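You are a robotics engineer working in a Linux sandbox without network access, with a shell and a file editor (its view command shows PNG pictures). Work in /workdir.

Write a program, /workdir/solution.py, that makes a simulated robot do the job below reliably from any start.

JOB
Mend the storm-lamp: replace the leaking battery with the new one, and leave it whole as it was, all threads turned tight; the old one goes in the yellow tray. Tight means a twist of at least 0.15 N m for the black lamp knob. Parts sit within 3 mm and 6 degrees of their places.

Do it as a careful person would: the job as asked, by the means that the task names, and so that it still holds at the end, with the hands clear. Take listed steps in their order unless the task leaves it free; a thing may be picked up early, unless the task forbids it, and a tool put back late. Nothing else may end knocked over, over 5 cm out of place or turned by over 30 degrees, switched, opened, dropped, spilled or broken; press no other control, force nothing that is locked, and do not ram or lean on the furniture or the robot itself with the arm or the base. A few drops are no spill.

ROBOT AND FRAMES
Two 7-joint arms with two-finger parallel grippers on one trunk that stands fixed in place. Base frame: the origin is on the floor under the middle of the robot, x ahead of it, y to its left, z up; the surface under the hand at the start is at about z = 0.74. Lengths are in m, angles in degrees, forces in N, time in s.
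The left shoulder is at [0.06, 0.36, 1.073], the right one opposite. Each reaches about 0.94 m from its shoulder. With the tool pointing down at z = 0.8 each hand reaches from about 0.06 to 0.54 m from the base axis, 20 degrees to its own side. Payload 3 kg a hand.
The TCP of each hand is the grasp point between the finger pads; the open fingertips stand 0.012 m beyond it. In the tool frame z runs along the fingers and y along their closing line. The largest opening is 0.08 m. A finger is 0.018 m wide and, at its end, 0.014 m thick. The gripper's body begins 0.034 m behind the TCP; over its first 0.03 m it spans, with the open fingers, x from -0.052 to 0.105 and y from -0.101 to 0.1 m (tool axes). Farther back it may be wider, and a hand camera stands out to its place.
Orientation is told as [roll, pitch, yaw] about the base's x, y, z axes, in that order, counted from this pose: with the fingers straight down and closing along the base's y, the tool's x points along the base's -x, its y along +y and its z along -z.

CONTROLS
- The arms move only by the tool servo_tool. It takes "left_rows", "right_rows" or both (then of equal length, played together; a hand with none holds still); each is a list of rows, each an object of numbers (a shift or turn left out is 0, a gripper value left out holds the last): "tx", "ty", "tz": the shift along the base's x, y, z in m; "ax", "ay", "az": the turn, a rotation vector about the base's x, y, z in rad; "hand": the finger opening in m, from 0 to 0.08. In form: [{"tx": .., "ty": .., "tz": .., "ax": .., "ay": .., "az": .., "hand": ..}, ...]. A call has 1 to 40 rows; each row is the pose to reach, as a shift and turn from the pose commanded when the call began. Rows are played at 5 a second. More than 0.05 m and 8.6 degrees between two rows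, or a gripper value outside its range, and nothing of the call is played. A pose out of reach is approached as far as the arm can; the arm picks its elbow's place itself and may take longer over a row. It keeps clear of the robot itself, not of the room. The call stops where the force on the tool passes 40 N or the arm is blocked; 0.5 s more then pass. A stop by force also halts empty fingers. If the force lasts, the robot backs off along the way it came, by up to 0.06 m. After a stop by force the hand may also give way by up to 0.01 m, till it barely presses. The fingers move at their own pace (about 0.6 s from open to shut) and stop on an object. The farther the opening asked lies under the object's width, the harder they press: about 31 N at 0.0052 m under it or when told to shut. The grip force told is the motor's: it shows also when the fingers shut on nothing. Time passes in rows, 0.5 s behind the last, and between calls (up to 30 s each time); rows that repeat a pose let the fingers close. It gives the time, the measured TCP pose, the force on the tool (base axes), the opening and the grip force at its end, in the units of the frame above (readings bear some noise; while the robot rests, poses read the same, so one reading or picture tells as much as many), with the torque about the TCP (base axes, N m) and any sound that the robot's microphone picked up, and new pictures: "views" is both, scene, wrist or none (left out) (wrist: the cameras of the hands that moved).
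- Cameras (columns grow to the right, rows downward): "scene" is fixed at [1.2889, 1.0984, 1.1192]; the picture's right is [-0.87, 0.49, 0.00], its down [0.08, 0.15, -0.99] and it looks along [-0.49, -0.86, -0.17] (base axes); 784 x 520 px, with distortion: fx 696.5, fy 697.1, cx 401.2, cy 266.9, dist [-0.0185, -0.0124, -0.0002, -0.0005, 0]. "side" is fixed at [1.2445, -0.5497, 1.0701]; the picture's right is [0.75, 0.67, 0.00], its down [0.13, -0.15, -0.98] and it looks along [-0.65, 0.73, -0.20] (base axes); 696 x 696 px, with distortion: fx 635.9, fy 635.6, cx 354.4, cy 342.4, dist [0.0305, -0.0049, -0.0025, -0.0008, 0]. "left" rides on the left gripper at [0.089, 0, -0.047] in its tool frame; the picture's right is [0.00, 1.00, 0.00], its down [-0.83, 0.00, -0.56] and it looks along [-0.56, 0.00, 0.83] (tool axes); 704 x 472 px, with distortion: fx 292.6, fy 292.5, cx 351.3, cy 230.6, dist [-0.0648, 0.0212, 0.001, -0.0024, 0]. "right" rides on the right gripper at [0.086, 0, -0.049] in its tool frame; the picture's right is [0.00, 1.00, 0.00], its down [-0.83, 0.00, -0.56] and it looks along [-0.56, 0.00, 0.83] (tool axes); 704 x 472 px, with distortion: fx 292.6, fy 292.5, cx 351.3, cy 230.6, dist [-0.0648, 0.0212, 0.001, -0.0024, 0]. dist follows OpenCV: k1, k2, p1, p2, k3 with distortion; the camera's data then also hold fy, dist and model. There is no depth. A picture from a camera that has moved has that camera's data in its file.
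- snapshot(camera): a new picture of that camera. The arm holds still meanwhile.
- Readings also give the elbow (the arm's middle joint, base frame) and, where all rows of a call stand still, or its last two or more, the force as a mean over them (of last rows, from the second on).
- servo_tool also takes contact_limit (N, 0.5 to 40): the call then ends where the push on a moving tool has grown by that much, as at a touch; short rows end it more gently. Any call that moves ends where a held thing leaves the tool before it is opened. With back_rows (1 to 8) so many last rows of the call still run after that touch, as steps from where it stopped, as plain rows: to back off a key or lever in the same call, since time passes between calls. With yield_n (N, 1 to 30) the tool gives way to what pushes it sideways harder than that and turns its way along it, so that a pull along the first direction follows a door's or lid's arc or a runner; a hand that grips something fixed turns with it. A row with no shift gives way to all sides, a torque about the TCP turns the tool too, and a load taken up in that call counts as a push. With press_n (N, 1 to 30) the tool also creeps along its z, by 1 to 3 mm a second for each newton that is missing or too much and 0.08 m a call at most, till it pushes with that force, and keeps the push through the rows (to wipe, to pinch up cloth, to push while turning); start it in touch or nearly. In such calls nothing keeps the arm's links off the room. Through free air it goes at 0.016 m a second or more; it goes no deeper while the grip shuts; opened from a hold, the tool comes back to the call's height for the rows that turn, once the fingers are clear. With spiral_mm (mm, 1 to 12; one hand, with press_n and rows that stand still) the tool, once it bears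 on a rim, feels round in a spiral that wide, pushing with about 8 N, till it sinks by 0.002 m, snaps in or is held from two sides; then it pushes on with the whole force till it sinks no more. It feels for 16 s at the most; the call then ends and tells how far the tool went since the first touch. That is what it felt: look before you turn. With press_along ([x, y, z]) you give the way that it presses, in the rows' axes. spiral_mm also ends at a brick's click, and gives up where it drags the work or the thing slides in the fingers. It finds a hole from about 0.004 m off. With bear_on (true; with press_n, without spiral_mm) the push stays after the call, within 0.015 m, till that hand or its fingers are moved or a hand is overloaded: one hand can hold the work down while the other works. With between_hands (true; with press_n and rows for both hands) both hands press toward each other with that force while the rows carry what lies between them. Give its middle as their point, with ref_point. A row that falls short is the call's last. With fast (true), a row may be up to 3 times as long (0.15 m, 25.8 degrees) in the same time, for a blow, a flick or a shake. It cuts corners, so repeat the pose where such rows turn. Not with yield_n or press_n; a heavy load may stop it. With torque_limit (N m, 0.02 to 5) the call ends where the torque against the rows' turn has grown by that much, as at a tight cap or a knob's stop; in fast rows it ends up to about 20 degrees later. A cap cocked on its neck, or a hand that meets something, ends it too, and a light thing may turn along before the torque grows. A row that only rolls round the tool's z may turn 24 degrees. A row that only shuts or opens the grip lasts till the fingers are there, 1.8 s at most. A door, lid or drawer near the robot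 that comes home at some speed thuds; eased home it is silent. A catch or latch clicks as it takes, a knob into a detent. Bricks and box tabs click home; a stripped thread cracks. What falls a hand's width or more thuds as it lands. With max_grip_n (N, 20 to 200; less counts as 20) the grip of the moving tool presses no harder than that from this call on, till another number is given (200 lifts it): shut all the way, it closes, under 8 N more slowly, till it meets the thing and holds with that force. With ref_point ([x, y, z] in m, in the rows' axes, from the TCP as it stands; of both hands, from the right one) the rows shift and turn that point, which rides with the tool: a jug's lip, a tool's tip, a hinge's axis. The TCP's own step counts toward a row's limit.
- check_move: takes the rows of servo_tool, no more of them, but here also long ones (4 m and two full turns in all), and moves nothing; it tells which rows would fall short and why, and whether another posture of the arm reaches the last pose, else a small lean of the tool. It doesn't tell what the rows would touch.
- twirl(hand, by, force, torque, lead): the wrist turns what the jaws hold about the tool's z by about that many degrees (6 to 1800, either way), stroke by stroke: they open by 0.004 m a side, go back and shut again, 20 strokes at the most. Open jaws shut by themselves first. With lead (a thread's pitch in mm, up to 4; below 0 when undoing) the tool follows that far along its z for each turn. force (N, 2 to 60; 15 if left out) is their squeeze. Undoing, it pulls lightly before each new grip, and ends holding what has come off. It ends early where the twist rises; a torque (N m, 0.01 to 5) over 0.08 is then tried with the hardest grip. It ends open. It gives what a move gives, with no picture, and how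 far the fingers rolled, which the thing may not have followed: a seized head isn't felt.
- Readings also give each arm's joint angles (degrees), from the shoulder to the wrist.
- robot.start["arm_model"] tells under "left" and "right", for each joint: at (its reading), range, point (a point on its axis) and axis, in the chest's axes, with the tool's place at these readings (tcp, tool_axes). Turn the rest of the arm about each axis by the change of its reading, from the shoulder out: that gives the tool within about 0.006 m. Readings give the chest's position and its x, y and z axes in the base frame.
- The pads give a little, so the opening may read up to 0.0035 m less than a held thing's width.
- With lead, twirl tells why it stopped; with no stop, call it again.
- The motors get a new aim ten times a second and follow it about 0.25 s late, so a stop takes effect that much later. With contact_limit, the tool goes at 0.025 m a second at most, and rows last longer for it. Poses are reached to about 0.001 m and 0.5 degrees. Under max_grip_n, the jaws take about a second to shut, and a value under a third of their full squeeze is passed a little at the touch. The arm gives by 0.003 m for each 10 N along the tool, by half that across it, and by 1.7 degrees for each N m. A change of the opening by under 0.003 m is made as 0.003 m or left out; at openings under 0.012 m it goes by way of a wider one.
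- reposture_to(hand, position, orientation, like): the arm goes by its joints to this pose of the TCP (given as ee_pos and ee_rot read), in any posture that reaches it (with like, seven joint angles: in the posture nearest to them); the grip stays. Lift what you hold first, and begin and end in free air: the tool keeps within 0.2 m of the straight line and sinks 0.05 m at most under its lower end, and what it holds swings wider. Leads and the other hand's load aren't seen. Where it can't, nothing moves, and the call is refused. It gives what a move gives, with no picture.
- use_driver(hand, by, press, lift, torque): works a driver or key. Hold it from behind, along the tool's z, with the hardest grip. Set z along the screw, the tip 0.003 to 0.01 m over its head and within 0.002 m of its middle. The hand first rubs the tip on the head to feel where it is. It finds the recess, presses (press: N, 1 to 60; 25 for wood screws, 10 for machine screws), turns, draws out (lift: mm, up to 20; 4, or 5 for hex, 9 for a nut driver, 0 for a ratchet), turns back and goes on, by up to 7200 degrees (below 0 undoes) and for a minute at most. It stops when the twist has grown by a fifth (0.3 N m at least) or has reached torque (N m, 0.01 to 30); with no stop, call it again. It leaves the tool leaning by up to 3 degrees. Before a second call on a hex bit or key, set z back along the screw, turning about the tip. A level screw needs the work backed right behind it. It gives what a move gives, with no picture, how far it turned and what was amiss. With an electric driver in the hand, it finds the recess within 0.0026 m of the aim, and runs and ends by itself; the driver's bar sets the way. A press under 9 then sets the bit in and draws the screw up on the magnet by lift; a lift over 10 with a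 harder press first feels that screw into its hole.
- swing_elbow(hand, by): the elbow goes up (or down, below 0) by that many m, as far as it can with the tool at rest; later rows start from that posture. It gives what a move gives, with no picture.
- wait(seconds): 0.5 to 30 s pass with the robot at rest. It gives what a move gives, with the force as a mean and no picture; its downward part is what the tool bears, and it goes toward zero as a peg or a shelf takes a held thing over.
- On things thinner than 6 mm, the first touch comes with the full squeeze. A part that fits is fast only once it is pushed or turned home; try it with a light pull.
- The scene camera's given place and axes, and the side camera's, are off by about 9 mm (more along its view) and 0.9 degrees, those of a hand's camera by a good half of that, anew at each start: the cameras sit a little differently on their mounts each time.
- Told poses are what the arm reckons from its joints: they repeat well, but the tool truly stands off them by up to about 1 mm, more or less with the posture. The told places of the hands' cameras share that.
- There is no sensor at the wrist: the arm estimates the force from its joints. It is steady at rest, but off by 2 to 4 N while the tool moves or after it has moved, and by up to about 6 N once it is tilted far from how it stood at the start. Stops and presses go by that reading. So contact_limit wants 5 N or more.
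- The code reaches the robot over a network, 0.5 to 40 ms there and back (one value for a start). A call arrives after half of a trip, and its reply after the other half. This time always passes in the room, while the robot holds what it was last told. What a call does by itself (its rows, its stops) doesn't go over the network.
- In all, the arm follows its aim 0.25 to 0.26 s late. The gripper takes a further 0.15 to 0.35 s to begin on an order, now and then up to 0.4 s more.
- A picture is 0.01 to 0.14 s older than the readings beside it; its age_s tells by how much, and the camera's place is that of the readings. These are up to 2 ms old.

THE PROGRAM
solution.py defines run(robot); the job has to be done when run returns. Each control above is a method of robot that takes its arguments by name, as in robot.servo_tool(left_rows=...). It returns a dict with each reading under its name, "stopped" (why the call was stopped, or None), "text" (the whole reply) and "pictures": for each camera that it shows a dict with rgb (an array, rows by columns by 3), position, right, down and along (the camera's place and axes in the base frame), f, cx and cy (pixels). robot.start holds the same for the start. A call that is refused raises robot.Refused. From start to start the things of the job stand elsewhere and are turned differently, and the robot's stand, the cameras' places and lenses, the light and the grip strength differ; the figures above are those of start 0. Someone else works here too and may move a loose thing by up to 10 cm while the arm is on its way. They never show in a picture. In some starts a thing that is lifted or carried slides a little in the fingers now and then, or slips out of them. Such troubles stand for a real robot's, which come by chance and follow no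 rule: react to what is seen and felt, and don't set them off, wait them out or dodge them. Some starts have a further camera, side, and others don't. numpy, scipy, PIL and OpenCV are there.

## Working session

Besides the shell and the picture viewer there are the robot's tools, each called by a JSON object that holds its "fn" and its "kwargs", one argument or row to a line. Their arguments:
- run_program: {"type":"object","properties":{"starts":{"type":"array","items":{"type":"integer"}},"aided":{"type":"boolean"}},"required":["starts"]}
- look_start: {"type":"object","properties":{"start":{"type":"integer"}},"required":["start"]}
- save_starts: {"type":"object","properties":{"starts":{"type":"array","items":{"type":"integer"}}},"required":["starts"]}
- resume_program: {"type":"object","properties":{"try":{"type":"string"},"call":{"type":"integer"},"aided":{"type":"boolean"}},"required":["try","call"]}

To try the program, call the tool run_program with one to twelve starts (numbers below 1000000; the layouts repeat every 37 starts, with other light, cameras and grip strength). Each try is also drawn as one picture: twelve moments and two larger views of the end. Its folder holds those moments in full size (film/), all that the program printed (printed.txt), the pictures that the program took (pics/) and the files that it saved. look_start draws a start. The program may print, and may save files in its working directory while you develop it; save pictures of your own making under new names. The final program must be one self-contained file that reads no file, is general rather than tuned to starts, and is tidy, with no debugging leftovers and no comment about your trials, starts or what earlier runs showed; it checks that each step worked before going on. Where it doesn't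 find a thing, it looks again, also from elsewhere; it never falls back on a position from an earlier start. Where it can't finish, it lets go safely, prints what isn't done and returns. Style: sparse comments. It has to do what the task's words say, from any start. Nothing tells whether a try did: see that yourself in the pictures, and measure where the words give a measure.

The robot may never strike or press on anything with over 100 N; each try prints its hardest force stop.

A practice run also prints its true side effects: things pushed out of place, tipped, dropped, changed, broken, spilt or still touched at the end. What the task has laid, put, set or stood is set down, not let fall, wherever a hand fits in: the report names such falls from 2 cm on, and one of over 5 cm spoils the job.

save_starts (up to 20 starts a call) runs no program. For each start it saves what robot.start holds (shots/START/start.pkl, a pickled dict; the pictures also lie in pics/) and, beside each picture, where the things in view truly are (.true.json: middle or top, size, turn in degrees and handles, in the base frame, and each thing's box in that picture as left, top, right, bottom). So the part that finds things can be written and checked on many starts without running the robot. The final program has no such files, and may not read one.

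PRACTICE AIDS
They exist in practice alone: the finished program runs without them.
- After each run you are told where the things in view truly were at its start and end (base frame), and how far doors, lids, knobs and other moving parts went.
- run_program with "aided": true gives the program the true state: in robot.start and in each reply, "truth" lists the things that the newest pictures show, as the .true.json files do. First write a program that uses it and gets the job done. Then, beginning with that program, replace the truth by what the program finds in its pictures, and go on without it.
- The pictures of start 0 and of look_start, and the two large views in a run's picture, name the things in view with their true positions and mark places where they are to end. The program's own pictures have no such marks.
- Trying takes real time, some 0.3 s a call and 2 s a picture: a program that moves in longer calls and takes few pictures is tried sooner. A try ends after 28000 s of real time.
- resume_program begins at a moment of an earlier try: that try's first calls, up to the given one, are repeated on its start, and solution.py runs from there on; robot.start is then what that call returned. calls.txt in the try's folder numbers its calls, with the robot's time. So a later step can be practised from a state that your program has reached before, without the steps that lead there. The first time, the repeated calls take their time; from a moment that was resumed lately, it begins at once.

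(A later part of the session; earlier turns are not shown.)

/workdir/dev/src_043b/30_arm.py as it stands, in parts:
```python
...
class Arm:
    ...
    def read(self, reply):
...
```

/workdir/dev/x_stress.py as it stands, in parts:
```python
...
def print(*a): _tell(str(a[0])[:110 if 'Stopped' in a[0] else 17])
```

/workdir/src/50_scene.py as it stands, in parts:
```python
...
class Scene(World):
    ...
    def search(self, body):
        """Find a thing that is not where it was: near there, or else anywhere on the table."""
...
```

{"fn": "run_program", "kwargs": {
  "starts": [224,225,226,227,228,229,230,231,232,233,234,235],
  "aided": false
}}

```text
start 224: the program ran to its end; ended at 931 s after 567 calls; force stops 0; side effects: none; picture: runs/044_start224/film.png
truly, at the start (base frame, m): storm lamp base middle [0.833, 0.165, 0.831], turned 108.0 degrees; new battery middle [0.761, 0.295, 0.757], turned -1.0 degrees; red lamp housing middle [0.833, 0.165, 0.816], turned 108.0 degrees; frosted lamp globe middle [0.833, 0.165, 0.845], turned 108.0 degrees; red lamp hood middle [0.833, 0.165, 0.893], turned 108.0 degrees; black lamp knob middle [0.833, 0.165, 0.923], turned 108.0 degrees; scrap top [0.83, -0.161, 0.744], turned 107.0 degrees; small orange t-shirt middle [0.588, -0.246, 0.773], its own corners (two of the hem, then the upper outer ends) [[0.653, -0.24, 0.741], [0.605, -0.244, 0.741], [0.555, -0.146, 0.741], [0.642, -0.319, 0.741]], the middle of its top edge [0.508, -0.233, 0.742], 19% lying open; storm lamp leaflet middle [0.572, 0.126, 0.873], turned 89.0 degrees; yellow tray middle [0.83, -0.161, 0.751], turned 107.0 degrees; battery board middle [0.806, 0.442, 0.744], turned 80.0 degrees
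truly, at the end (base frame, m): storm lamp base middle [0.834, 0.165, 0.831], turned 100.0 degrees; new battery middle [0.829, 0.189, 0.783], turned 100.0 degrees; red lamp housing middle [0.833, 0.165, 0.816], turned 101.0 degrees; frosted lamp globe middle [0.833, 0.164, 0.845], turned 101.0 degrees; red lamp hood middle [0.833, 0.165, 0.893], turned 105.0 degrees; black lamp knob middle [0.834, 0.165, 0.923], turned 24.0 degrees; leaking battery middle [0.829, -0.162, 0.761], turned 168.0 degrees; scrap top [0.83, -0.161, 0.744], turned 107.0 degrees
The lamp is whole and tight with the new battery in it; the old one is in the tray.

start 225: the program ran to its end; ended at 1113 s after 705 calls; force stops 0; side effects: none; picture: runs/044_start225/film.png
truly, at the start (base frame, m): storm lamp base middle [0.776, 0.103, 0.831], turned 100.0 degrees; new battery middle [0.721, 0.542, 0.762], turned 28.0 degrees; red lamp housing middle [0.776, 0.103, 0.816], turned 100.0 degrees; frosted lamp globe middle [0.776, 0.103, 0.845], turned 100.0 degrees; red lamp hood middle [0.776, 0.103, 0.893], turned 100.0 degrees; black lamp knob middle [0.776, 0.103, 0.923], turned 100.0 degrees; scrap top [0.838, -0.077, 0.744], turned 104.0 degrees; storm lamp leaflet middle [0.561, 0.201, 0.873], turned 88.0 degrees; small orange t-shirt middle [0.588, -0.146, 0.773], its own corners (two of the hem, then the upper outer ends) [[0.653, -0.14, 0.741], [0.605, -0.144, 0.741], [0.555, -0.046, 0.741], [0.642, -0.219, 0.741]], the middle of its top edge [0.508, -0.133, 0.742], 19% lying open; yellow tray middle [0.838, -0.077, 0.751], turned 104.0 degrees
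truly, at the end (base frame, m): storm lamp base middle [0.777, 0.103, 0.831], turned 97.0 degrees; new battery middle [0.774, 0.127, 0.783], turned 98.0 degrees; red lamp housing middle [0.777, 0.103, 0.816], turned 97.0 degrees; frosted lamp globe middle [0.778, 0.103, 0.845], turned 98.0 degrees; red lamp hood middle [0.777, 0.103, 0.893], turned 98.0 degrees; black lamp knob middle [0.777, 0.103, 0.923], turned -41.0 degrees; leaking battery middle [0.839, -0.077, 0.761], turned -136.0 degrees; scrap top [0.838, -0.077, 0.744], turned 104.0 degrees
The lamp is whole and tight with the new battery in it; the old one is in the tray.

start 226: the program ran to its end; ended at 836 s after 522 calls; force stops 0; side effects: none; picture: runs/044_start226/film.png
truly, at the start (base frame, m): storm lamp base middle [0.689, 0.227, 0.831], turned 95.0 degrees; new battery middle [0.737, 0.442, 0.762], turned 113.0 degrees; red lamp housing middle [0.689, 0.227, 0.816], turned 95.0 degrees; frosted lamp globe middle [0.689, 0.227, 0.845], turned 95.0 degrees; red lamp hood middle [0.689, 0.227, 0.893], turned 95.0 degrees; black lamp knob middle [0.689, 0.227, 0.923], turned 95.0 degrees; scrap top [0.768, -0.141, 0.744], turned 110.0 degrees; storm lamp leaflet middle [0.5, 0.189, 0.873], turned 88.0 degrees; small orange t-shirt middle [0.588, -0.246, 0.773], its own corners (two of the hem, then the upper outer ends) [[0.653, -0.24, 0.741], [0.605, -0.244, 0.741], [0.555, -0.146, 0.741], [0.642, -0.319, 0.741]], the middle of its top edge [0.508, -0.233, 0.742], 19% lying open
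truly, at the end (base frame, m): storm lamp base middle [0.692, 0.228, 0.831], turned 91.0 degrees; new battery middle [0.691, 0.253, 0.783], turned 91.0 degrees; red lamp housing middle [0.692, 0.229, 0.816], turned 92.0 degrees; frosted lamp globe middle [0.692, 0.229, 0.845], turned 91.0 degrees; red lamp hood middle [0.692, 0.229, 0.893], turned 92.0 degrees; black lamp knob middle [0.692, 0.228, 0.923], turned -29.0 degrees; leaking battery middle [0.765, -0.14, 0.761], turned -10.0 degrees; scrap top [0.768, -0.141, 0.744], turned 110.0 degrees
The lamp is whole and tight with the new battery in it; the old one is in the tray.

start 227: the program ran to its end; ended at 962 s after 600 calls; force stops 0; side effects: none; picture: runs/044_start227/film.png
truly, at the start (base frame, m): storm lamp base middle [0.816, 0.254, 0.831], turned 101.0 degrees; new battery middle [0.845, 0.403, 0.762], turned -138.0 degrees; red lamp housing middle [0.816, 0.254, 0.816], turned 101.0 degrees; frosted lamp globe middle [0.816, 0.254, 0.845], turned 101.0 degrees; red lamp hood middle [0.816, 0.254, 0.893], turned 101.0 degrees; black lamp knob middle [0.816, 0.254, 0.923], turned 101.0 degrees; scrap top [0.829, -0.077, 0.744], turned 98.0 degrees; small orange t-shirt middle [0.638, -0.146, 0.773], its own corners (two of the hem, then the upper outer ends) [[0.703, -0.14, 0.741], [0.655, -0.144, 0.741], [0.605, -0.046, 0.741], [0.692, -0.219, 0.741]], the middle of its top edge [0.558, -0.133, 0.742], 19% lying open; storm lamp leaflet middle [0.615, 0.325, 0.873], turned 87.0 degrees; yellow tray middle [0.829, -0.077, 0.751], turned 98.0 degrees
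truly, at the end (base frame, m): storm lamp base middle [0.819, 0.253, 0.831], turned 101.0 degrees; new battery middle [0.815, 0.277, 0.783], turned 101.0 degrees; red lamp housing middle [0.82, 0.253, 0.816], turned 96.0 degrees; frosted lamp globe middle [0.819, 0.254, 0.845], turned 100.0 degrees; red lamp hood middle [0.819, 0.254, 0.893], turned 99.0 degrees; black lamp knob middle [0.819, 0.253, 0.923], turned -23.0 degrees; leaking battery middle [0.831, -0.078, 0.761], turned -98.0 degrees; scrap top [0.829, -0.077, 0.744], turned 98.0 degrees
The lamp is whole and tight with the new battery in it; the old one is in the tray.

start 228: the program ran to its end; ended at 887 s after 582 calls; force stops 0; side effects: none; picture: runs/044_start228/film.png
truly, at the start (base frame, m): storm lamp base middle [0.759, 0.147, 0.831], turned 111.0 degrees; new battery middle [0.861, 0.323, 0.757], turned 74.0 degrees; red lamp housing middle [0.759, 0.147, 0.816], turned 111.0 degrees; frosted lamp globe middle [0.759, 0.147, 0.845], turned 111.0 degrees; red lamp hood middle [0.759, 0.147, 0.893], turned 111.0 degrees; black lamp knob middle [0.759, 0.147, 0.923], turned 111.0 degrees; scrap top [0.812, -0.148, 0.744], turned 103.0 degrees; storm lamp leaflet middle [0.552, 0.157, 0.873], turned 85.0 degrees; small orange t-shirt middle [0.588, -0.246, 0.773], its own corners (two of the hem, then the upper outer ends) [[0.653, -0.24, 0.741], [0.605, -0.244, 0.741], [0.555, -0.146, 0.741], [0.642, -0.319, 0.741]], the middle of its top edge [0.508, -0.233, 0.742], 19% lying open; battery board middle [0.826, 0.456, 0.744], turned 120.0 degrees
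truly, at the end (base frame, m): storm lamp base middle [0.759, 0.148, 0.831], turned 109.0 degrees; new battery middle [0.752, 0.171, 0.783], turned 109.0 degrees; red lamp housing middle [0.759, 0.148, 0.816], turned 114.0 degrees; frosted lamp globe middle [0.759, 0.147, 0.845], turned 113.0 degrees; red lamp hood middle [0.759, 0.148, 0.893], turned 113.0 degrees; black lamp knob middle [0.759, 0.148, 0.923], turned -28.0 degrees; leaking battery middle [0.811, -0.148, 0.761], turned -92.0 degrees; scrap top [0.812, -0.148, 0.744], turned 103.0 degrees
The lamp is whole and tight with the new battery in it; the old one is in the tray.

start 229: the program ran to its end; ended at 791 s after 486 calls; force stops 0; side effects: none; picture: runs/044_start229/film.png
truly, at the start (base frame, m): storm lamp base middle [0.691, -0.134, 0.831], turned -57.0 degrees; new battery middle [0.818, -0.343, 0.757], turned 2.0 degrees; red lamp housing middle [0.691, -0.134, 0.816], turned -57.0 degrees; frosted lamp globe middle [0.691, -0.134, 0.845], turned -57.0 degrees; red lamp hood middle [0.691, -0.134, 0.893], turned -57.0 degrees; black lamp knob middle [0.691, -0.134, 0.923], turned -57.0 degrees; scrap top [0.759, 0.115, 0.744], turned -100.0 degrees; yellow tray middle [0.759, 0.115, 0.751], turned -100.0 degrees; battery board middle [0.761, -0.499, 0.744], turned -51.0 degrees
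truly, at the end (base frame, m): storm lamp base middle [0.695, -0.135, 0.831], turned -59.0 degrees; new battery middle [0.707, -0.155, 0.783], turned -59.0 degrees; red lamp housing middle [0.695, -0.135, 0.816], turned -58.0 degrees; frosted lamp globe middle [0.695, -0.135, 0.845], turned -59.0 degrees; red lamp hood middle [0.695, -0.135, 0.893], turned -59.0 degrees; black lamp knob middle [0.695, -0.135, 0.923], turned 176.0 degrees; leaking battery middle [0.759, 0.116, 0.761], turned -160.0 degrees; scrap top [0.759, 0.115, 0.744], turned -100.0 degrees
The lamp is whole and tight with the new battery in it; the old one is in the tray.

start 230: the program ran to its end; ended at 802 s after 487 calls; force stops 0; side effects: none; picture: runs/044_start230/film.png
truly, at the start (base frame, m): storm lamp base middle [0.742, 0.302, 0.831], turned 99.0 degrees; new battery middle [0.87, 0.417, 0.757], turned 135.0 degrees; red lamp housing middle [0.742, 0.302, 0.816], turned 99.0 degrees; frosted lamp globe middle [0.742, 0.302, 0.845], turned 99.0 degrees; red lamp hood middle [0.742, 0.302, 0.893], turned 99.0 degrees; black lamp knob middle [0.742, 0.302, 0.923], turned 99.0 degrees; scrap top [0.79, -0.058, 0.744], turned 112.0 degrees; storm lamp leaflet middle [0.514, 0.201, 0.873], turned 98.0 degrees; small orange t-shirt middle [0.588, -0.146, 0.773], its own corners (two of the hem, then the upper outer ends) [[0.653, -0.14, 0.741], [0.605, -0.144, 0.741], [0.555, -0.046, 0.741], [0.642, -0.219, 0.741]], the middle of its top edge [0.508, -0.133, 0.742], 19% lying open; yellow tray middle [0.79, -0.058, 0.751], turned 112.0 degrees
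truly, at the end (base frame, m): storm lamp base middle [0.743, 0.303, 0.831], turned 96.0 degrees; new battery middle [0.741, 0.328, 0.783], turned 96.0 degrees; red lamp housing middle [0.742, 0.304, 0.816], turned 98.0 degrees; frosted lamp globe middle [0.742, 0.304, 0.845], turned 97.0 degrees; red lamp hood middle [0.742, 0.304, 0.893], turned 97.0 degrees; black lamp knob middle [0.743, 0.303, 0.923], turned -23.0 degrees; leaking battery middle [0.788, -0.057, 0.761], turned 52.0 degrees; scrap top [0.79, -0.058, 0.744], turned 112.0 degrees
The lamp is whole and tight with the new battery in it; the old one is in the tray.

start 231: the program ran to its end; ended at 829 s after 526 calls; force stops 0; side effects: none; picture: runs/044_start231/film.png
truly, at the start (base frame, m): storm lamp base middle [0.719, 0.131, 0.831], turned 90.0 degrees; new battery middle [0.832, 0.47, 0.761], turned 171.0 degrees; red lamp housing middle [0.719, 0.131, 0.816], turned 90.0 degrees; frosted lamp globe middle [0.719, 0.131, 0.845], turned 90.0 degrees; red lamp hood middle [0.719, 0.131, 0.893], turned 90.0 degrees; black lamp knob middle [0.719, 0.131, 0.923], turned 90.0 degrees; scrap top [0.782, -0.101, 0.744], turned 107.0 degrees; storm lamp leaflet middle [0.488, 0.294, 0.873], turned 94.0 degrees; small orange t-shirt middle [0.588, -0.146, 0.773], its own corners (two of the hem, then the upper outer ends) [[0.653, -0.14, 0.741], [0.605, -0.144, 0.741], [0.555, -0.046, 0.741], [0.642, -0.219, 0.741]], the middle of its top edge [0.508, -0.133, 0.742], 19% lying open; yellow tray middle [0.782, -0.101, 0.751], turned 107.0 degrees
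truly, at the end (base frame, m): storm lamp base middle [0.724, 0.132, 0.831], turned 90.0 degrees; new battery middle [0.724, 0.155, 0.783], turned 91.0 degrees; red lamp housing middle [0.724, 0.132, 0.816], turned 94.0 degrees; frosted lamp globe middle [0.725, 0.132, 0.845], turned 93.0 degrees; red lamp hood middle [0.724, 0.132, 0.893], turned 94.0 degrees; black lamp knob middle [0.724, 0.132, 0.923], turned -55.0 degrees; leaking battery middle [0.781, -0.1, 0.761], turned -58.0 degrees; scrap top [0.782, -0.101, 0.744], turned 107.0 degrees
The lamp is whole and tight with the new battery in it; the old one is in the tray.

start 232: the program ran to its end; ended at 912 s after 595 calls; force stops 0; side effects: none; picture: runs/044_start232/film.png
truly, at the start (base frame, m): storm lamp base middle [0.757, -0.124, 0.831], turned -65.0 degrees; new battery middle [0.81, -0.359, 0.761], turned 25.0 degrees; red lamp housing middle [0.757, -0.124, 0.816], turned -65.0 degrees; frosted lamp globe middle [0.757, -0.124, 0.845], turned -65.0 degrees; red lamp hood middle [0.757, -0.124, 0.893], turned -65.0 degrees; black lamp knob middle [0.757, -0.124, 0.923], turned -65.0 degrees; scrap top [0.76, 0.178, 0.744], turned -124.0 degrees; battery board middle [0.781, -0.433, 0.744], turned -107.0 degrees; yellow tray middle [0.76, 0.178, 0.751], turned -124.0 degrees
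truly, at the end (base frame, m): storm lamp base middle [0.759, -0.125, 0.831], turned -66.0 degrees; new battery middle [0.769, -0.148, 0.783], turned -66.0 degrees; red lamp housing middle [0.759, -0.126, 0.816], turned -66.0 degrees; frosted lamp globe middle [0.759, -0.126, 0.845], turned -66.0 degrees; red lamp hood middle [0.759, -0.126, 0.893], turned -65.0 degrees; black lamp knob middle [0.759, -0.125, 0.923], turned 163.0 degrees; leaking battery middle [0.759, 0.178, 0.761], turned 176.0 degrees; scrap top [0.76, 0.178, 0.744], turned -124.0 degrees
The lamp is whole and tight with the new battery in it; the old one is in the tray.

start 233: the program ran to its end; ended at 855 s after 532 calls; force stops 0; side effects: none; picture: runs/044_start233/film.png
truly, at the start (base frame, m): storm lamp base middle [0.82, 0.202, 0.831], turned 46.0 degrees; new battery middle [0.833, 0.407, 0.757], turned -159.0 degrees; red lamp housing middle [0.82, 0.202, 0.816], turned 46.0 degrees; frosted lamp globe middle [0.82, 0.202, 0.845], turned 46.0 degrees; red lamp hood middle [0.82, 0.202, 0.893], turned 46.0 degrees; black lamp knob middle [0.82, 0.202, 0.923], turned 46.0 degrees; scrap top [0.823, -0.082, 0.744], turned 105.0 degrees; storm lamp leaflet middle [0.583, 0.205, 0.873], turned 78.0 degrees; small orange t-shirt middle [0.588, -0.146, 0.773], its own corners (two of the hem, then the upper outer ends) [[0.653, -0.14, 0.741], [0.605, -0.144, 0.741], [0.555, -0.046, 0.741], [0.642, -0.219, 0.741]], the middle of its top edge [0.508, -0.133, 0.742], 19% lying open; battery board middle [0.803, 0.54, 0.744], turned 101.0 degrees
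truly, at the end (base frame, m): storm lamp base middle [0.822, 0.2, 0.831], turned 40.0 degrees; new battery middle [0.839, 0.215, 0.783], turned 40.0 degrees; red lamp housing middle [0.821, 0.199, 0.816], turned 44.0 degrees; frosted lamp globe middle [0.821, 0.199, 0.845], turned 43.0 degrees; red lamp hood middle [0.821, 0.2, 0.893], turned 43.0 degrees; black lamp knob middle [0.822, 0.2, 0.923], turned -78.0 degrees; leaking battery middle [0.822, -0.083, 0.761], turned -135.0 degrees; scrap top [0.823, -0.082, 0.744], turned 105.0 degrees
The lamp is whole and tight with the new battery in it; the old one is in the tray.

start 234: the program ran to its end; ended at 873 s after 556 calls; force stops 0; side effects: none; picture: runs/044_start234/film.png
truly, at the start (base frame, m): storm lamp base middle [0.817, 0.128, 0.831], turned 52.0 degrees; new battery middle [0.874, 0.292, 0.757], turned 132.0 degrees; red lamp housing middle [0.817, 0.128, 0.816], turned 52.0 degrees; frosted lamp globe middle [0.817, 0.128, 0.845], turned 52.0 degrees; red lamp hood middle [0.817, 0.128, 0.893], turned 52.0 degrees; black lamp knob middle [0.817, 0.128, 0.923], turned 52.0 degrees; scrap top [0.801, -0.144, 0.744], turned 84.0 degrees; small orange t-shirt middle [0.588, -0.246, 0.773], its own corners (two of the hem, then the upper outer ends) [[0.653, -0.24, 0.741], [0.605, -0.244, 0.741], [0.555, -0.146, 0.741], [0.642, -0.319, 0.741]], the middle of its top edge [0.508, -0.233, 0.742], 19% lying open; storm lamp leaflet middle [0.539, 0.152, 0.873], turned 105.0 degrees; yellow tray middle [0.801, -0.144, 0.751], turned 84.0 degrees
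truly, at the end (base frame, m): storm lamp base middle [0.819, 0.128, 0.831], turned 53.0 degrees; new battery middle [0.834, 0.147, 0.783], turned 53.0 degrees; red lamp housing middle [0.82, 0.128, 0.816], turned 51.0 degrees; frosted lamp globe middle [0.82, 0.128, 0.845], turned 52.0 degrees; red lamp hood middle [0.819, 0.128, 0.893], turned 49.0 degrees; black lamp knob middle [0.819, 0.128, 0.923], turned -10.0 degrees; leaking battery middle [0.804, -0.146, 0.761], turned -37.0 degrees; scrap top [0.801, -0.144, 0.744], turned 84.0 degrees
The lamp is whole and tight with the new battery in it; the old one is in the tray.

start 235: the program ran to its end; ended at 1005 s after 644 calls; force stops 0; side effects: none; picture: runs/044_start235/film.png
truly, at the start (base frame, m): storm lamp base middle [0.678, 0.076, 0.831], turned 112.0 degrees; new battery middle [0.783, 0.203, 0.757], turned -35.0 degrees; red lamp housing middle [0.678, 0.076, 0.816], turned 112.0 degrees; frosted lamp globe middle [0.678, 0.076, 0.845], turned 112.0 degrees; red lamp hood middle [0.678, 0.076, 0.893], turned 112.0 degrees; black lamp knob middle [0.678, 0.076, 0.923], turned 112.0 degrees; scrap top [0.783, -0.255, 0.744], turned 97.0 degrees; storm lamp leaflet middle [0.483, 0.089, 0.873], turned 90.0 degrees; battery board middle [0.771, 0.318, 0.744], turned 120.0 degrees; small orange t-shirt middle [0.588, -0.346, 0.773], its own corners (two of the hem, then the upper outer ends) [[0.653, -0.34, 0.741], [0.605, -0.344, 0.741], [0.555, -0.246, 0.741], [0.642, -0.419, 0.741]], the middle of its top edge [0.508, -0.333, 0.742], 19% lying open; yellow tray middle [0.783, -0.255, 0.751], turned 97.0 degrees
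truly, at the end (base frame, m): storm lamp base middle [0.682, 0.073, 0.831], turned 108.0 degrees; new battery middle [0.674, 0.095, 0.783], turned 108.0 degrees; red lamp housing middle [0.682, 0.073, 0.816], turned 107.0 degrees; frosted lamp globe middle [0.682, 0.073, 0.845], turned 108.0 degrees; red lamp hood middle [0.681, 0.073, 0.893], turned 108.0 degrees; black lamp knob middle [0.682, 0.073, 0.923], turned -48.0 degrees; leaking battery middle [0.783, -0.254, 0.761], turned -68.0 degrees; scrap top [0.783, -0.255, 0.744], turned 97.0 degrees
The lamp is whole and tight with the new battery in it; the old one is in the tray.
```

```bash
cd /workdir; ls runs/044_start225; head -5 runs/044_start225/calls.txt; for r in runs/044_*; do echo "$r $(wc -l < $r/calls.txt) $(ls $r/pics | wc -l) $(cat $r/printed.txt | wc -l)"; done; cat src/*.py | cmp - solution.py && echo same
```

```text
calls.txt
film
film.png
pics
printed.txt
solution.py
1 1.0 s servo_tool
2 1.7 s servo_tool
3 3.9 s reposture_to
4 4.8 s reposture_to
5 6.3 s reposture_to
runs/044_start224 567 220 1
runs/044_start225 705 308 1
runs/044_start226 522 198 1
runs/044_start227 598 240 1
runs/044_start228 582 220 1
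runs/044_start229 486 194 1
runs/044_start230 487 196 1
runs/044_start231 526 206 1
runs/044_start232 595 216 1
runs/044_start233 532 208 1
runs/044_start234 556 224 1
runs/044_start235 644 260 1
same
```

View /workdir/runs/044_start225/film.png

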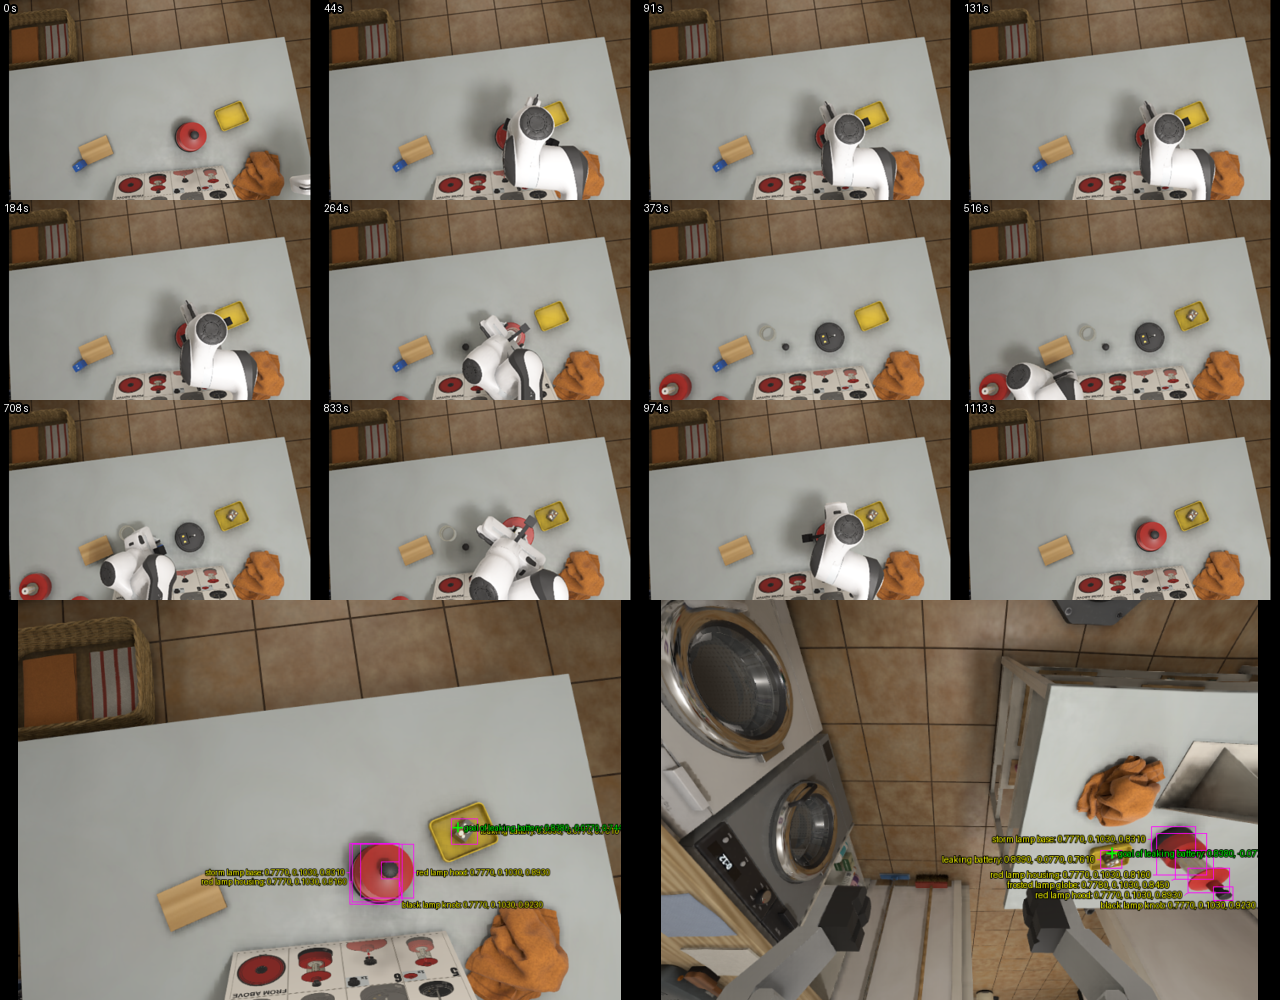

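```bash
cd /workdir; ls runs/044_start225/pics | head -6; awk '{print $4}' runs/044_start225/calls.txt | sort | uniq -c; awk 'NF>4' runs/044_*/calls.txt | head -20; python - <<'E'
import glob,json
f=sorted(glob.glob('/workdir/runs/044_start225/pics/*.json'))[20]; print(f,open(f).read()[:600])
# a search = four looks each preceded only by reposture calls
for r in sorted(glob.glob('/workdir/runs/044_*')):
    L=[l.split() for l in open(r+'/calls.txt')]
    out=[];run=0;start=None
    for l in L:
        k=l[3]
        if k=='snapshot':
            if run==0: start=l
            run+=1
        elif k!='reposture_to':
            if run>=4: out.append((start[0],start[1],run))
            run=0
    print(r[-3:],out)
E
```

```text
000_left.json
000_left.png
000_right.json
000_right.png
000_scene.json
000_scene.png
    126 reposture_to
    429 servo_tool
    150 snapshot
/workdir/runs/044_start225/pics/105_left.json {"position": [0.8585, 0.1253, 0.9748], "right": [0.2607, -0.9655, 0.0004], "down": [-0.798, -0.2153, 0.563], "along": [-0.5435, -0.147, -0.8265], "f": 292.6, "cx": 351.3, "cy": 230.6, "fy": 292.5, "dist": [-0.0648, 0.0212, 0.001, -0.0024, 0], "model": "radial", "age_s": 0.031}
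224 [('5', '6.0', 9), ('123', '208.1', 4)]
225 [('6', '6.3', 9), ('401', '639.3', 4), ('480', '759.3', 4)]
226 [('5', '6.5', 9)]
227 [('5', '5.1', 9), ('255', '430.9', 4)]
228 [('5', '6.0', 9)]
229 [('5', '5.8', 9)]
230 [('5', '5.5', 9)]
231 [('5', '5.8', 9)]
232 [('7', '9.3', 9)]
233 [('5', '6.8', 9)]
234 [('5', '6.2', 9), ('263', '428.7', 4)]
235 [('7', '8.5', 9), ('370', '615.6', 4), ('400', '668.5', 4), ('430', '722.2', 4)]
```

```bash
cd /workdir; cat > dev/sl.py <<'E'
import cv2,glob,numpy as np,sys
def row(run,first,nb,na):
    P=sorted((int(f.split('/')[-1].split('_')[0]),f) for f in glob.glob(f'/workdir/runs/{run}/pics/*.png') if f.endswith(('left.png','right.png')))
    i=next(k for k,(n,_) in enumerate(P) if n>=first); out=[]
    for n,f in P[i-nb:i+na]:
        im=cv2.resize(cv2.imread(f),(352,236),interpolation=cv2.INTER_AREA); cv2.putText(im,f'{run[-3:]} #{n}',(4,16),0,.55,(0,255,0),2); out.append(im)
    return np.hstack(out)
ev=[a.split(':') for a in sys.argv[1:]]
cv2.imwrite('/workdir/dev/m.png',np.vstack([row('044_start'+r,int(n),2,2) for r,n in ev]))
E
python dev/sl.py 224:123 225:401 225:480 227:255 234:263 235:370; for p in 224:112,124 225:390,402 225:468,481 227:244,256 234:252,264 235:360,371; do echo "$p: $(sed -n ${p#*:}p runs/044_start${p%:*}/calls.txt | awk '{printf "%s:%s ",$1,substr($4,1,4)}')"; done
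```

```text
224:112,124: 112:serv 113:serv 114:serv 115:snap 116:serv 117:snap 118:repo 119:serv 120:serv 121:repo 122:repo 123:snap 124:repo 
225:390,402: 390:repo 391:snap 392:serv 393:serv 394:serv 395:serv 396:serv 397:snap 398:serv 399:serv 400:repo 401:snap 402:repo 
225:468,481: 468:repo 469:repo 470:snap 471:serv 472:serv 473:snap 474:serv 475:serv 476:serv 477:serv 478:serv 479:repo 480:snap 481:repo 
227:244,256: 244:serv 245:serv 246:serv 247:serv 248:repo 249:repo 250:repo 251:repo 252:repo 253:repo 254:repo 255:snap 256:repo 
234:252,264: 252:repo 253:repo 254:snap 255:serv 256:serv 257:serv 258:serv 259:serv 260:snap 261:serv 262:repo 263:snap 264:repo 
235:360,371: 360:snap 361:serv 362:serv 363:snap 364:serv 365:serv 366:serv 367:serv 368:serv 369:repo 370:snap 371:repo 
```

View /workdir/dev/m.png

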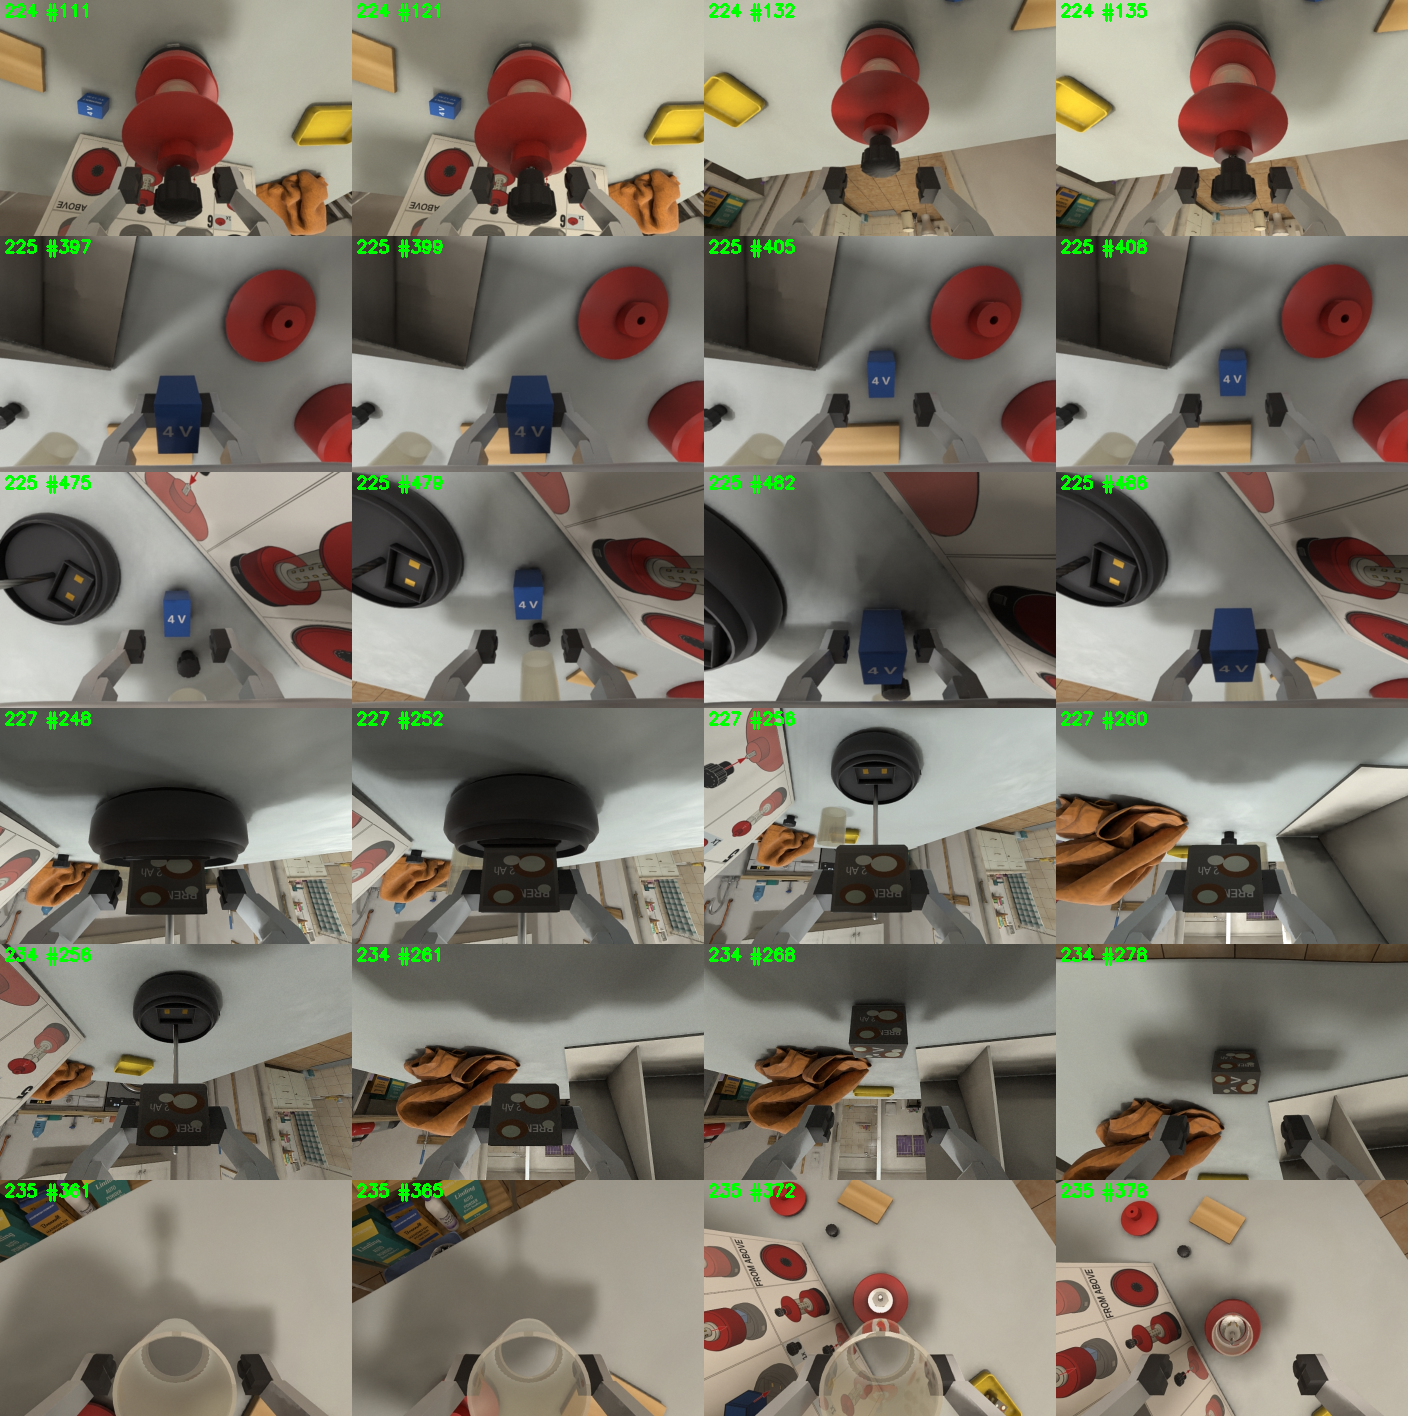

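```bash
cd /workdir; cat > dev/sl.py <<'E'
import cv2,glob,numpy as np,sys
def row(run,first,nb,na):
    P=sorted((int(f.split('/')[-1].split('_')[0]),f) for f in glob.glob(f'/workdir/runs/{run}/pics/*.png') if f.endswith(('left.png','right.png')) and '/000_' not in f)
    S=[int(l.split()[0]) for l in open(f'/workdir/runs/{run}/calls.txt') if 'snapshot' in l]
    assert len(S)==len(P),(len(S),len(P))
    i=S.index(first); out=[]
    for n,(_,f) in list(zip(S,P))[i-nb:i+na]:
        im=cv2.resize(cv2.imread(f),(300,201),interpolation=cv2.INTER_AREA); cv2.putText(im,f'{run[-3:]} #{n}',(4,16),0,.55,(0,255,0),2); out.append(im)
    return np.hstack(out)
ev=[a.split(':') for a in sys.argv[1:]]
cv2.imwrite('/workdir/dev/m.png',np.vstack([row('044_start'+r,int(n),3,2) for r,n in ev]))
E
python dev/sl.py 224:123 225:401 225:480 227:255 234:263 235:370 235:400 235:430
```

```text
(no output)
```

View /workdir/dev/m.png

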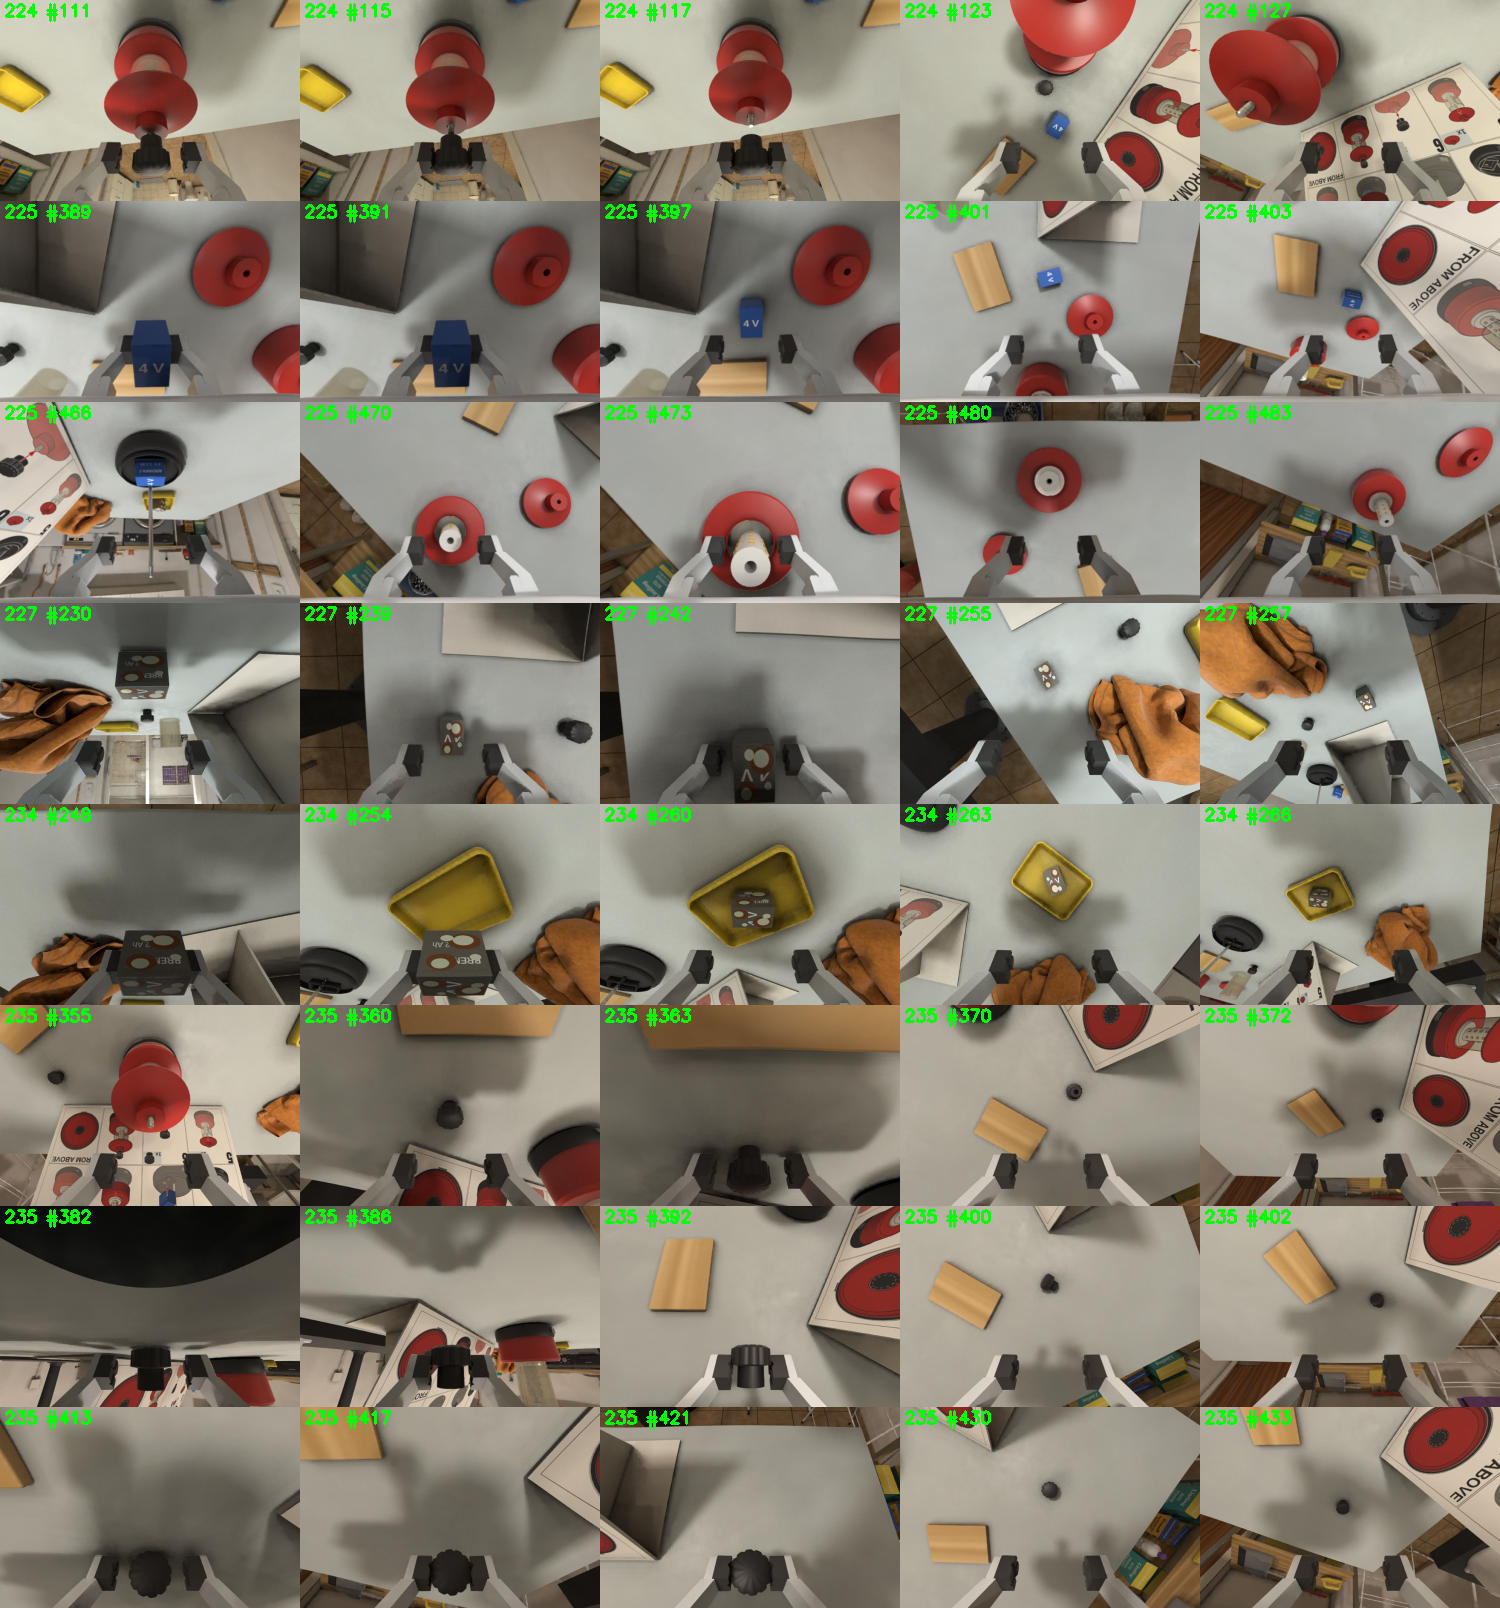

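```bash
cd /workdir; python - <<'E'
import glob,re
for f in sorted(glob.glob('runs/03[89]_*/log.txt')+glob.glob('runs/04[01]_*/log.txt')):
    L=open(f).read().split('\n')
    t=[i for i,l in enumerate(L) if 'twist True' in l]
    if not t: continue
    i=t[-1]; nxt=next((l for l in L[i:] if '] lift ' in l),''); first=next(l for l in L if '] lift ' in l)
    m=re.search(r'\(([\d.]+), ([-\d.]+)\) \(([-\d.]+),',nxt)
    rel=m and ((float(m[2])-float(m[3])+180)%360-180)
    print(f[5:17],m and m[1],rel,'|',' '.join(L[i].split(' z ')[0].split()[-14:]))
E
```

```text
038_start148 0.923 -129.0 | [562 873s] twist True idle 0.04 0.11 0.18 0.09. 0.23 0.25. 0.27. 0.30. 0.38.
038_start150 0.923 -124.0 | twist True idle -0.03 0.17 0.25. 0.27. 0.29. 0.31. 0.29. 0.18. 0.26. 0.20. 0.25.
038_start151 0.923 -131.0 | 815s] twist True idle -0.06 0.18 0.16. 0.33 0.20. 0.27. 0.27. 0.35. 0.27. 0.30.
038_start152 0.923 -123.0 | [516 824s] twist True idle 0.16 0.08 0.20 0.30. 0.36. 0.31. 0.41.
038_start153 0.923 -129.0 | [620 929s] twist True idle -0.10 0.08 0.40 0.23. 0.27. 0.33. 0.33.
038_start154 0.923 -125.0 | [531 816s] twist True idle -0.16 0.17 0.20. 0.27. 0.26. 0.36. 0.39.
038_start155 0.923 -136.0 | [547 883s] twist True idle 0.21 0.10 0.18 0.26. 0.24. 0.35. 0.35. 0.31.
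038_start156 0.923 -123.0 | [508 820s] twist True idle -0.06 -0.14 0.07 0.27 0.31. 0.34. 0.44. 0.42.
038_start157 0.923 -121.0 | [508 804s] twist True idle 0.11 0.21 0.25. 0.10. 0.31. 0.31. 0.42. 0.41.
038_start158 0.923 -126.0 | [596 882s] twist True idle 0.14 0.05 0.32 0.26. 0.34. 0.38. 0.46.
038_start159 0.923 -146.0 | 0.21. 0.13. 0.27. 0.36. 0.12. 0.07. -0.01. 0.25. 0.11. 0.45 0.47. 0.44. 0.46. 0.45.
039_start149 0.923 -122.0 | [535 841s] twist True idle 0.06 0.04 0.20 0.25. 0.24. 0.27. 0.32. 0.38.
039_start56/ 0.923 90.0 | [572 916s] twist True idle 0.04 0.16 0.24 0.23. 0.31. 0.40. 0.34.
039_start62/ 0.923 -111.0 | [588 919s] twist True idle 0.00 0.26 0.19. 0.39. 0.14. 0.42.
040_start164 0.923 91.0 | [1126 1933s] twist True idle 0.14 0.17 0.30 0.42. 0.29. 0.42. 0.40.
040_start167 0.923 -98.0 | [1082 1846s] twist True idle 0.11 0.17 0.15. 0.11 0.36 0.48. 0.50. 0.61. 0.46.
041_start169 0.923 -128.0 | 1368s] twist True idle 0.10 0.02 0.19 0.16. 0.25. 0.25. 0.32. 0.32. 0.31. 0.30.
041_start170 0.923 -125.0 | [883 1443s] twist True idle -0.03 0.21 0.15. 0.32. 0.23. 0.35. 0.26. 0.31.
041_start171 0.923 -121.0 | [1064 1726s] twist True idle -0.15 0.25 0.19. 0.36. 0.27. 0.43.
041_start172 0.923 151.0 | [728 1134s] twist True idle 0.04 0.26 0.33. 0.37. 0.28. 0.24.
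041_start173 0.923 -68.0 | [775 1264s] twist True idle 0.07 0.18 0.15. 0.30 0.41. 0.40. 0.31. 0.37.
041_start176 0.923 -154.0 | [776 1265s] twist True idle 0.06 0.20 0.13. 0.38 0.33. 0.40. 0.48. 0.41.
```

```bash
cd /workdir; grep -h "tight " runs/042_*/printed.txt runs/043_*/printed.txt | cut -c1-90; grep -n "\] lift\|twist" runs/038_start150/log.txt | cut -c1-230
```

```text
[698 1056s] tight 0.06 0.43 0.45. 0.45. 0.47. 0.46.
[520 821s] tight 0.14 0.14 0.22 0.34. 0.31. 0.24. 0.36.
[623 949s] tight 0.25 0.17. 0.27. 0.31. 0.33. 0.28.
[514 812s] tight 0.21 0.21. 0.31. 0.34. 0.49.
[547 881s] tight 0.25. 0.25. 0.23. 0.23. 0.36. 0.32. 0.30.
[475 747s] tight 0.21 0.11. 0.38 0.50. 0.43. 0.41. 0.49.
[556 896s] tight 0.28 0.23. 0.28. 0.31. 0.37.
[541 839s] tight 0.15. 0.14. 0.31. 0.28. 0.24. 0.36. 0.55.
[533 858s] tight 0.15 0.12 0.24 0.31. 0.42. 0.53. 0.54.
[700 1088s] tight 0.18. 0.17. 0.20. 0.33. 0.28. 0.41. 0.40.
[659 1088s] tight 0.24 0.23. 0.24. 0.31. 0.30. 0.27. 0.39.
[541 865s] tight 0.13. 0.11. 0.34 0.31. 0.33. 0.35. 0.34.
[552 896s] tight 0.18 0.27. 0.44. 0.49. 0.26.
[641 1004s] tight 0.19 0.28. 0.31. 0.39. 0.41.
[496 766s] tight 0.10 0.11 0.45 0.40. 0.45. 0.41. 0.36.
[609 892s] tight 0.31 0.38. 0.40. 0.33. 0.45.
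[537 824s] tight 0.17 0.15. 0.38 0.34. 0.41. 0.40. 0.50.
[574 876s] tight 0.11 0.35 0.29. 0.50. 0.39. 0.41.
[546 848s] tight 0.20 0.24. 0.21. 0.27. 0.24. 0.37. 0.36.
[523 839s] tight 0.19 0.22. 0.26. 0.32. 0.31. 0.28. 0.28.
[573 876s] tight 0.18 0.34. 0.27. 0.41. 0.30.
[542 840s] tight 0.12 0.25 0.27. 0.32. 0.40. 0.28.
[553 859s] tight 0.27 0.30. 0.37. 0.35. 0.29.
14:[47 85s] lift 1.12 (0.924, 18.0) (109.0, 0)
15:[55 98s] lift 2.57 (0.925, -72.0) (109.0, 0)
16:[63 110s] lift 1.79 (0.926, -162.0) (109.0, 0)
17:[71 124s] lift 3.30 (0.926, 108.0) (110.0, 0)
18:[79 137s] lift 4.56 (0.927, 18.0) (110.0, 0)
19:[87 152s] lift 4.70 (0.928, -72.0) (110.0, 0)
20:[95 165s] lift 5.36 (0.929, -162.0) (110.0, 0)
21:[103 178s] lift 6.76 (0.929, 108.0) (110.0, 0)
208:[531 823s] lift 5.56 (0.929, 109.0) (110.0, 0)
209:[539 837s] lift 4.41 (0.928, -161.0) (110.0, 0)
210:[547 851s] lift 3.88 (0.927, -71.0) (110.0, 0)
211:[555 864s] lift 2.75 (0.926, 19.0) (110.0, 0)
212:[563 877s] lift 3.27 (0.926, 108.0) (109.0, 0)
213:[571 891s] lift 1.64 (0.925, -162.0) (109.0, 0)
214:[596 920s] twist False idle 0.00 -0.05 0.00 -0.03 0.01 0.01 0.00 0.00 0.00 -0.05 -0.02 0.02 0.03 -0.09 -0.06 0.12 0.04 -0.04 -0.06 -0.15 -0.03 -0.01 0.00 -0.06 z 0.9283
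215:[600 926s] lift 1.87 (0.924, -78.0) (109.0, 0)
216:[626 955s] twist False idle -0.01 -0.06 -0.02 0.01 -0.02 -0.02 -0.10 -0.04 -0.08 -0.10 0.03 0.07 0.04 -0.01 -0.02 -0.04 -0.10 -0.08 -0.06 -0.07 -0.07 -0.04 0.12 0.15 0.04. z 0.9289
217:[630 961s] lift 0.50 (0.923, 4.0) (109.0, 0)
218:[642 972s] twist True idle -0.03 0.17 0.25. 0.27. 0.29. 0.31. 0.29. 0.18. 0.26. 0.20. 0.25. z 0.9261
220:[646 977s] lift -1.67 (0.923, -24.0) (100.0, 0)
```

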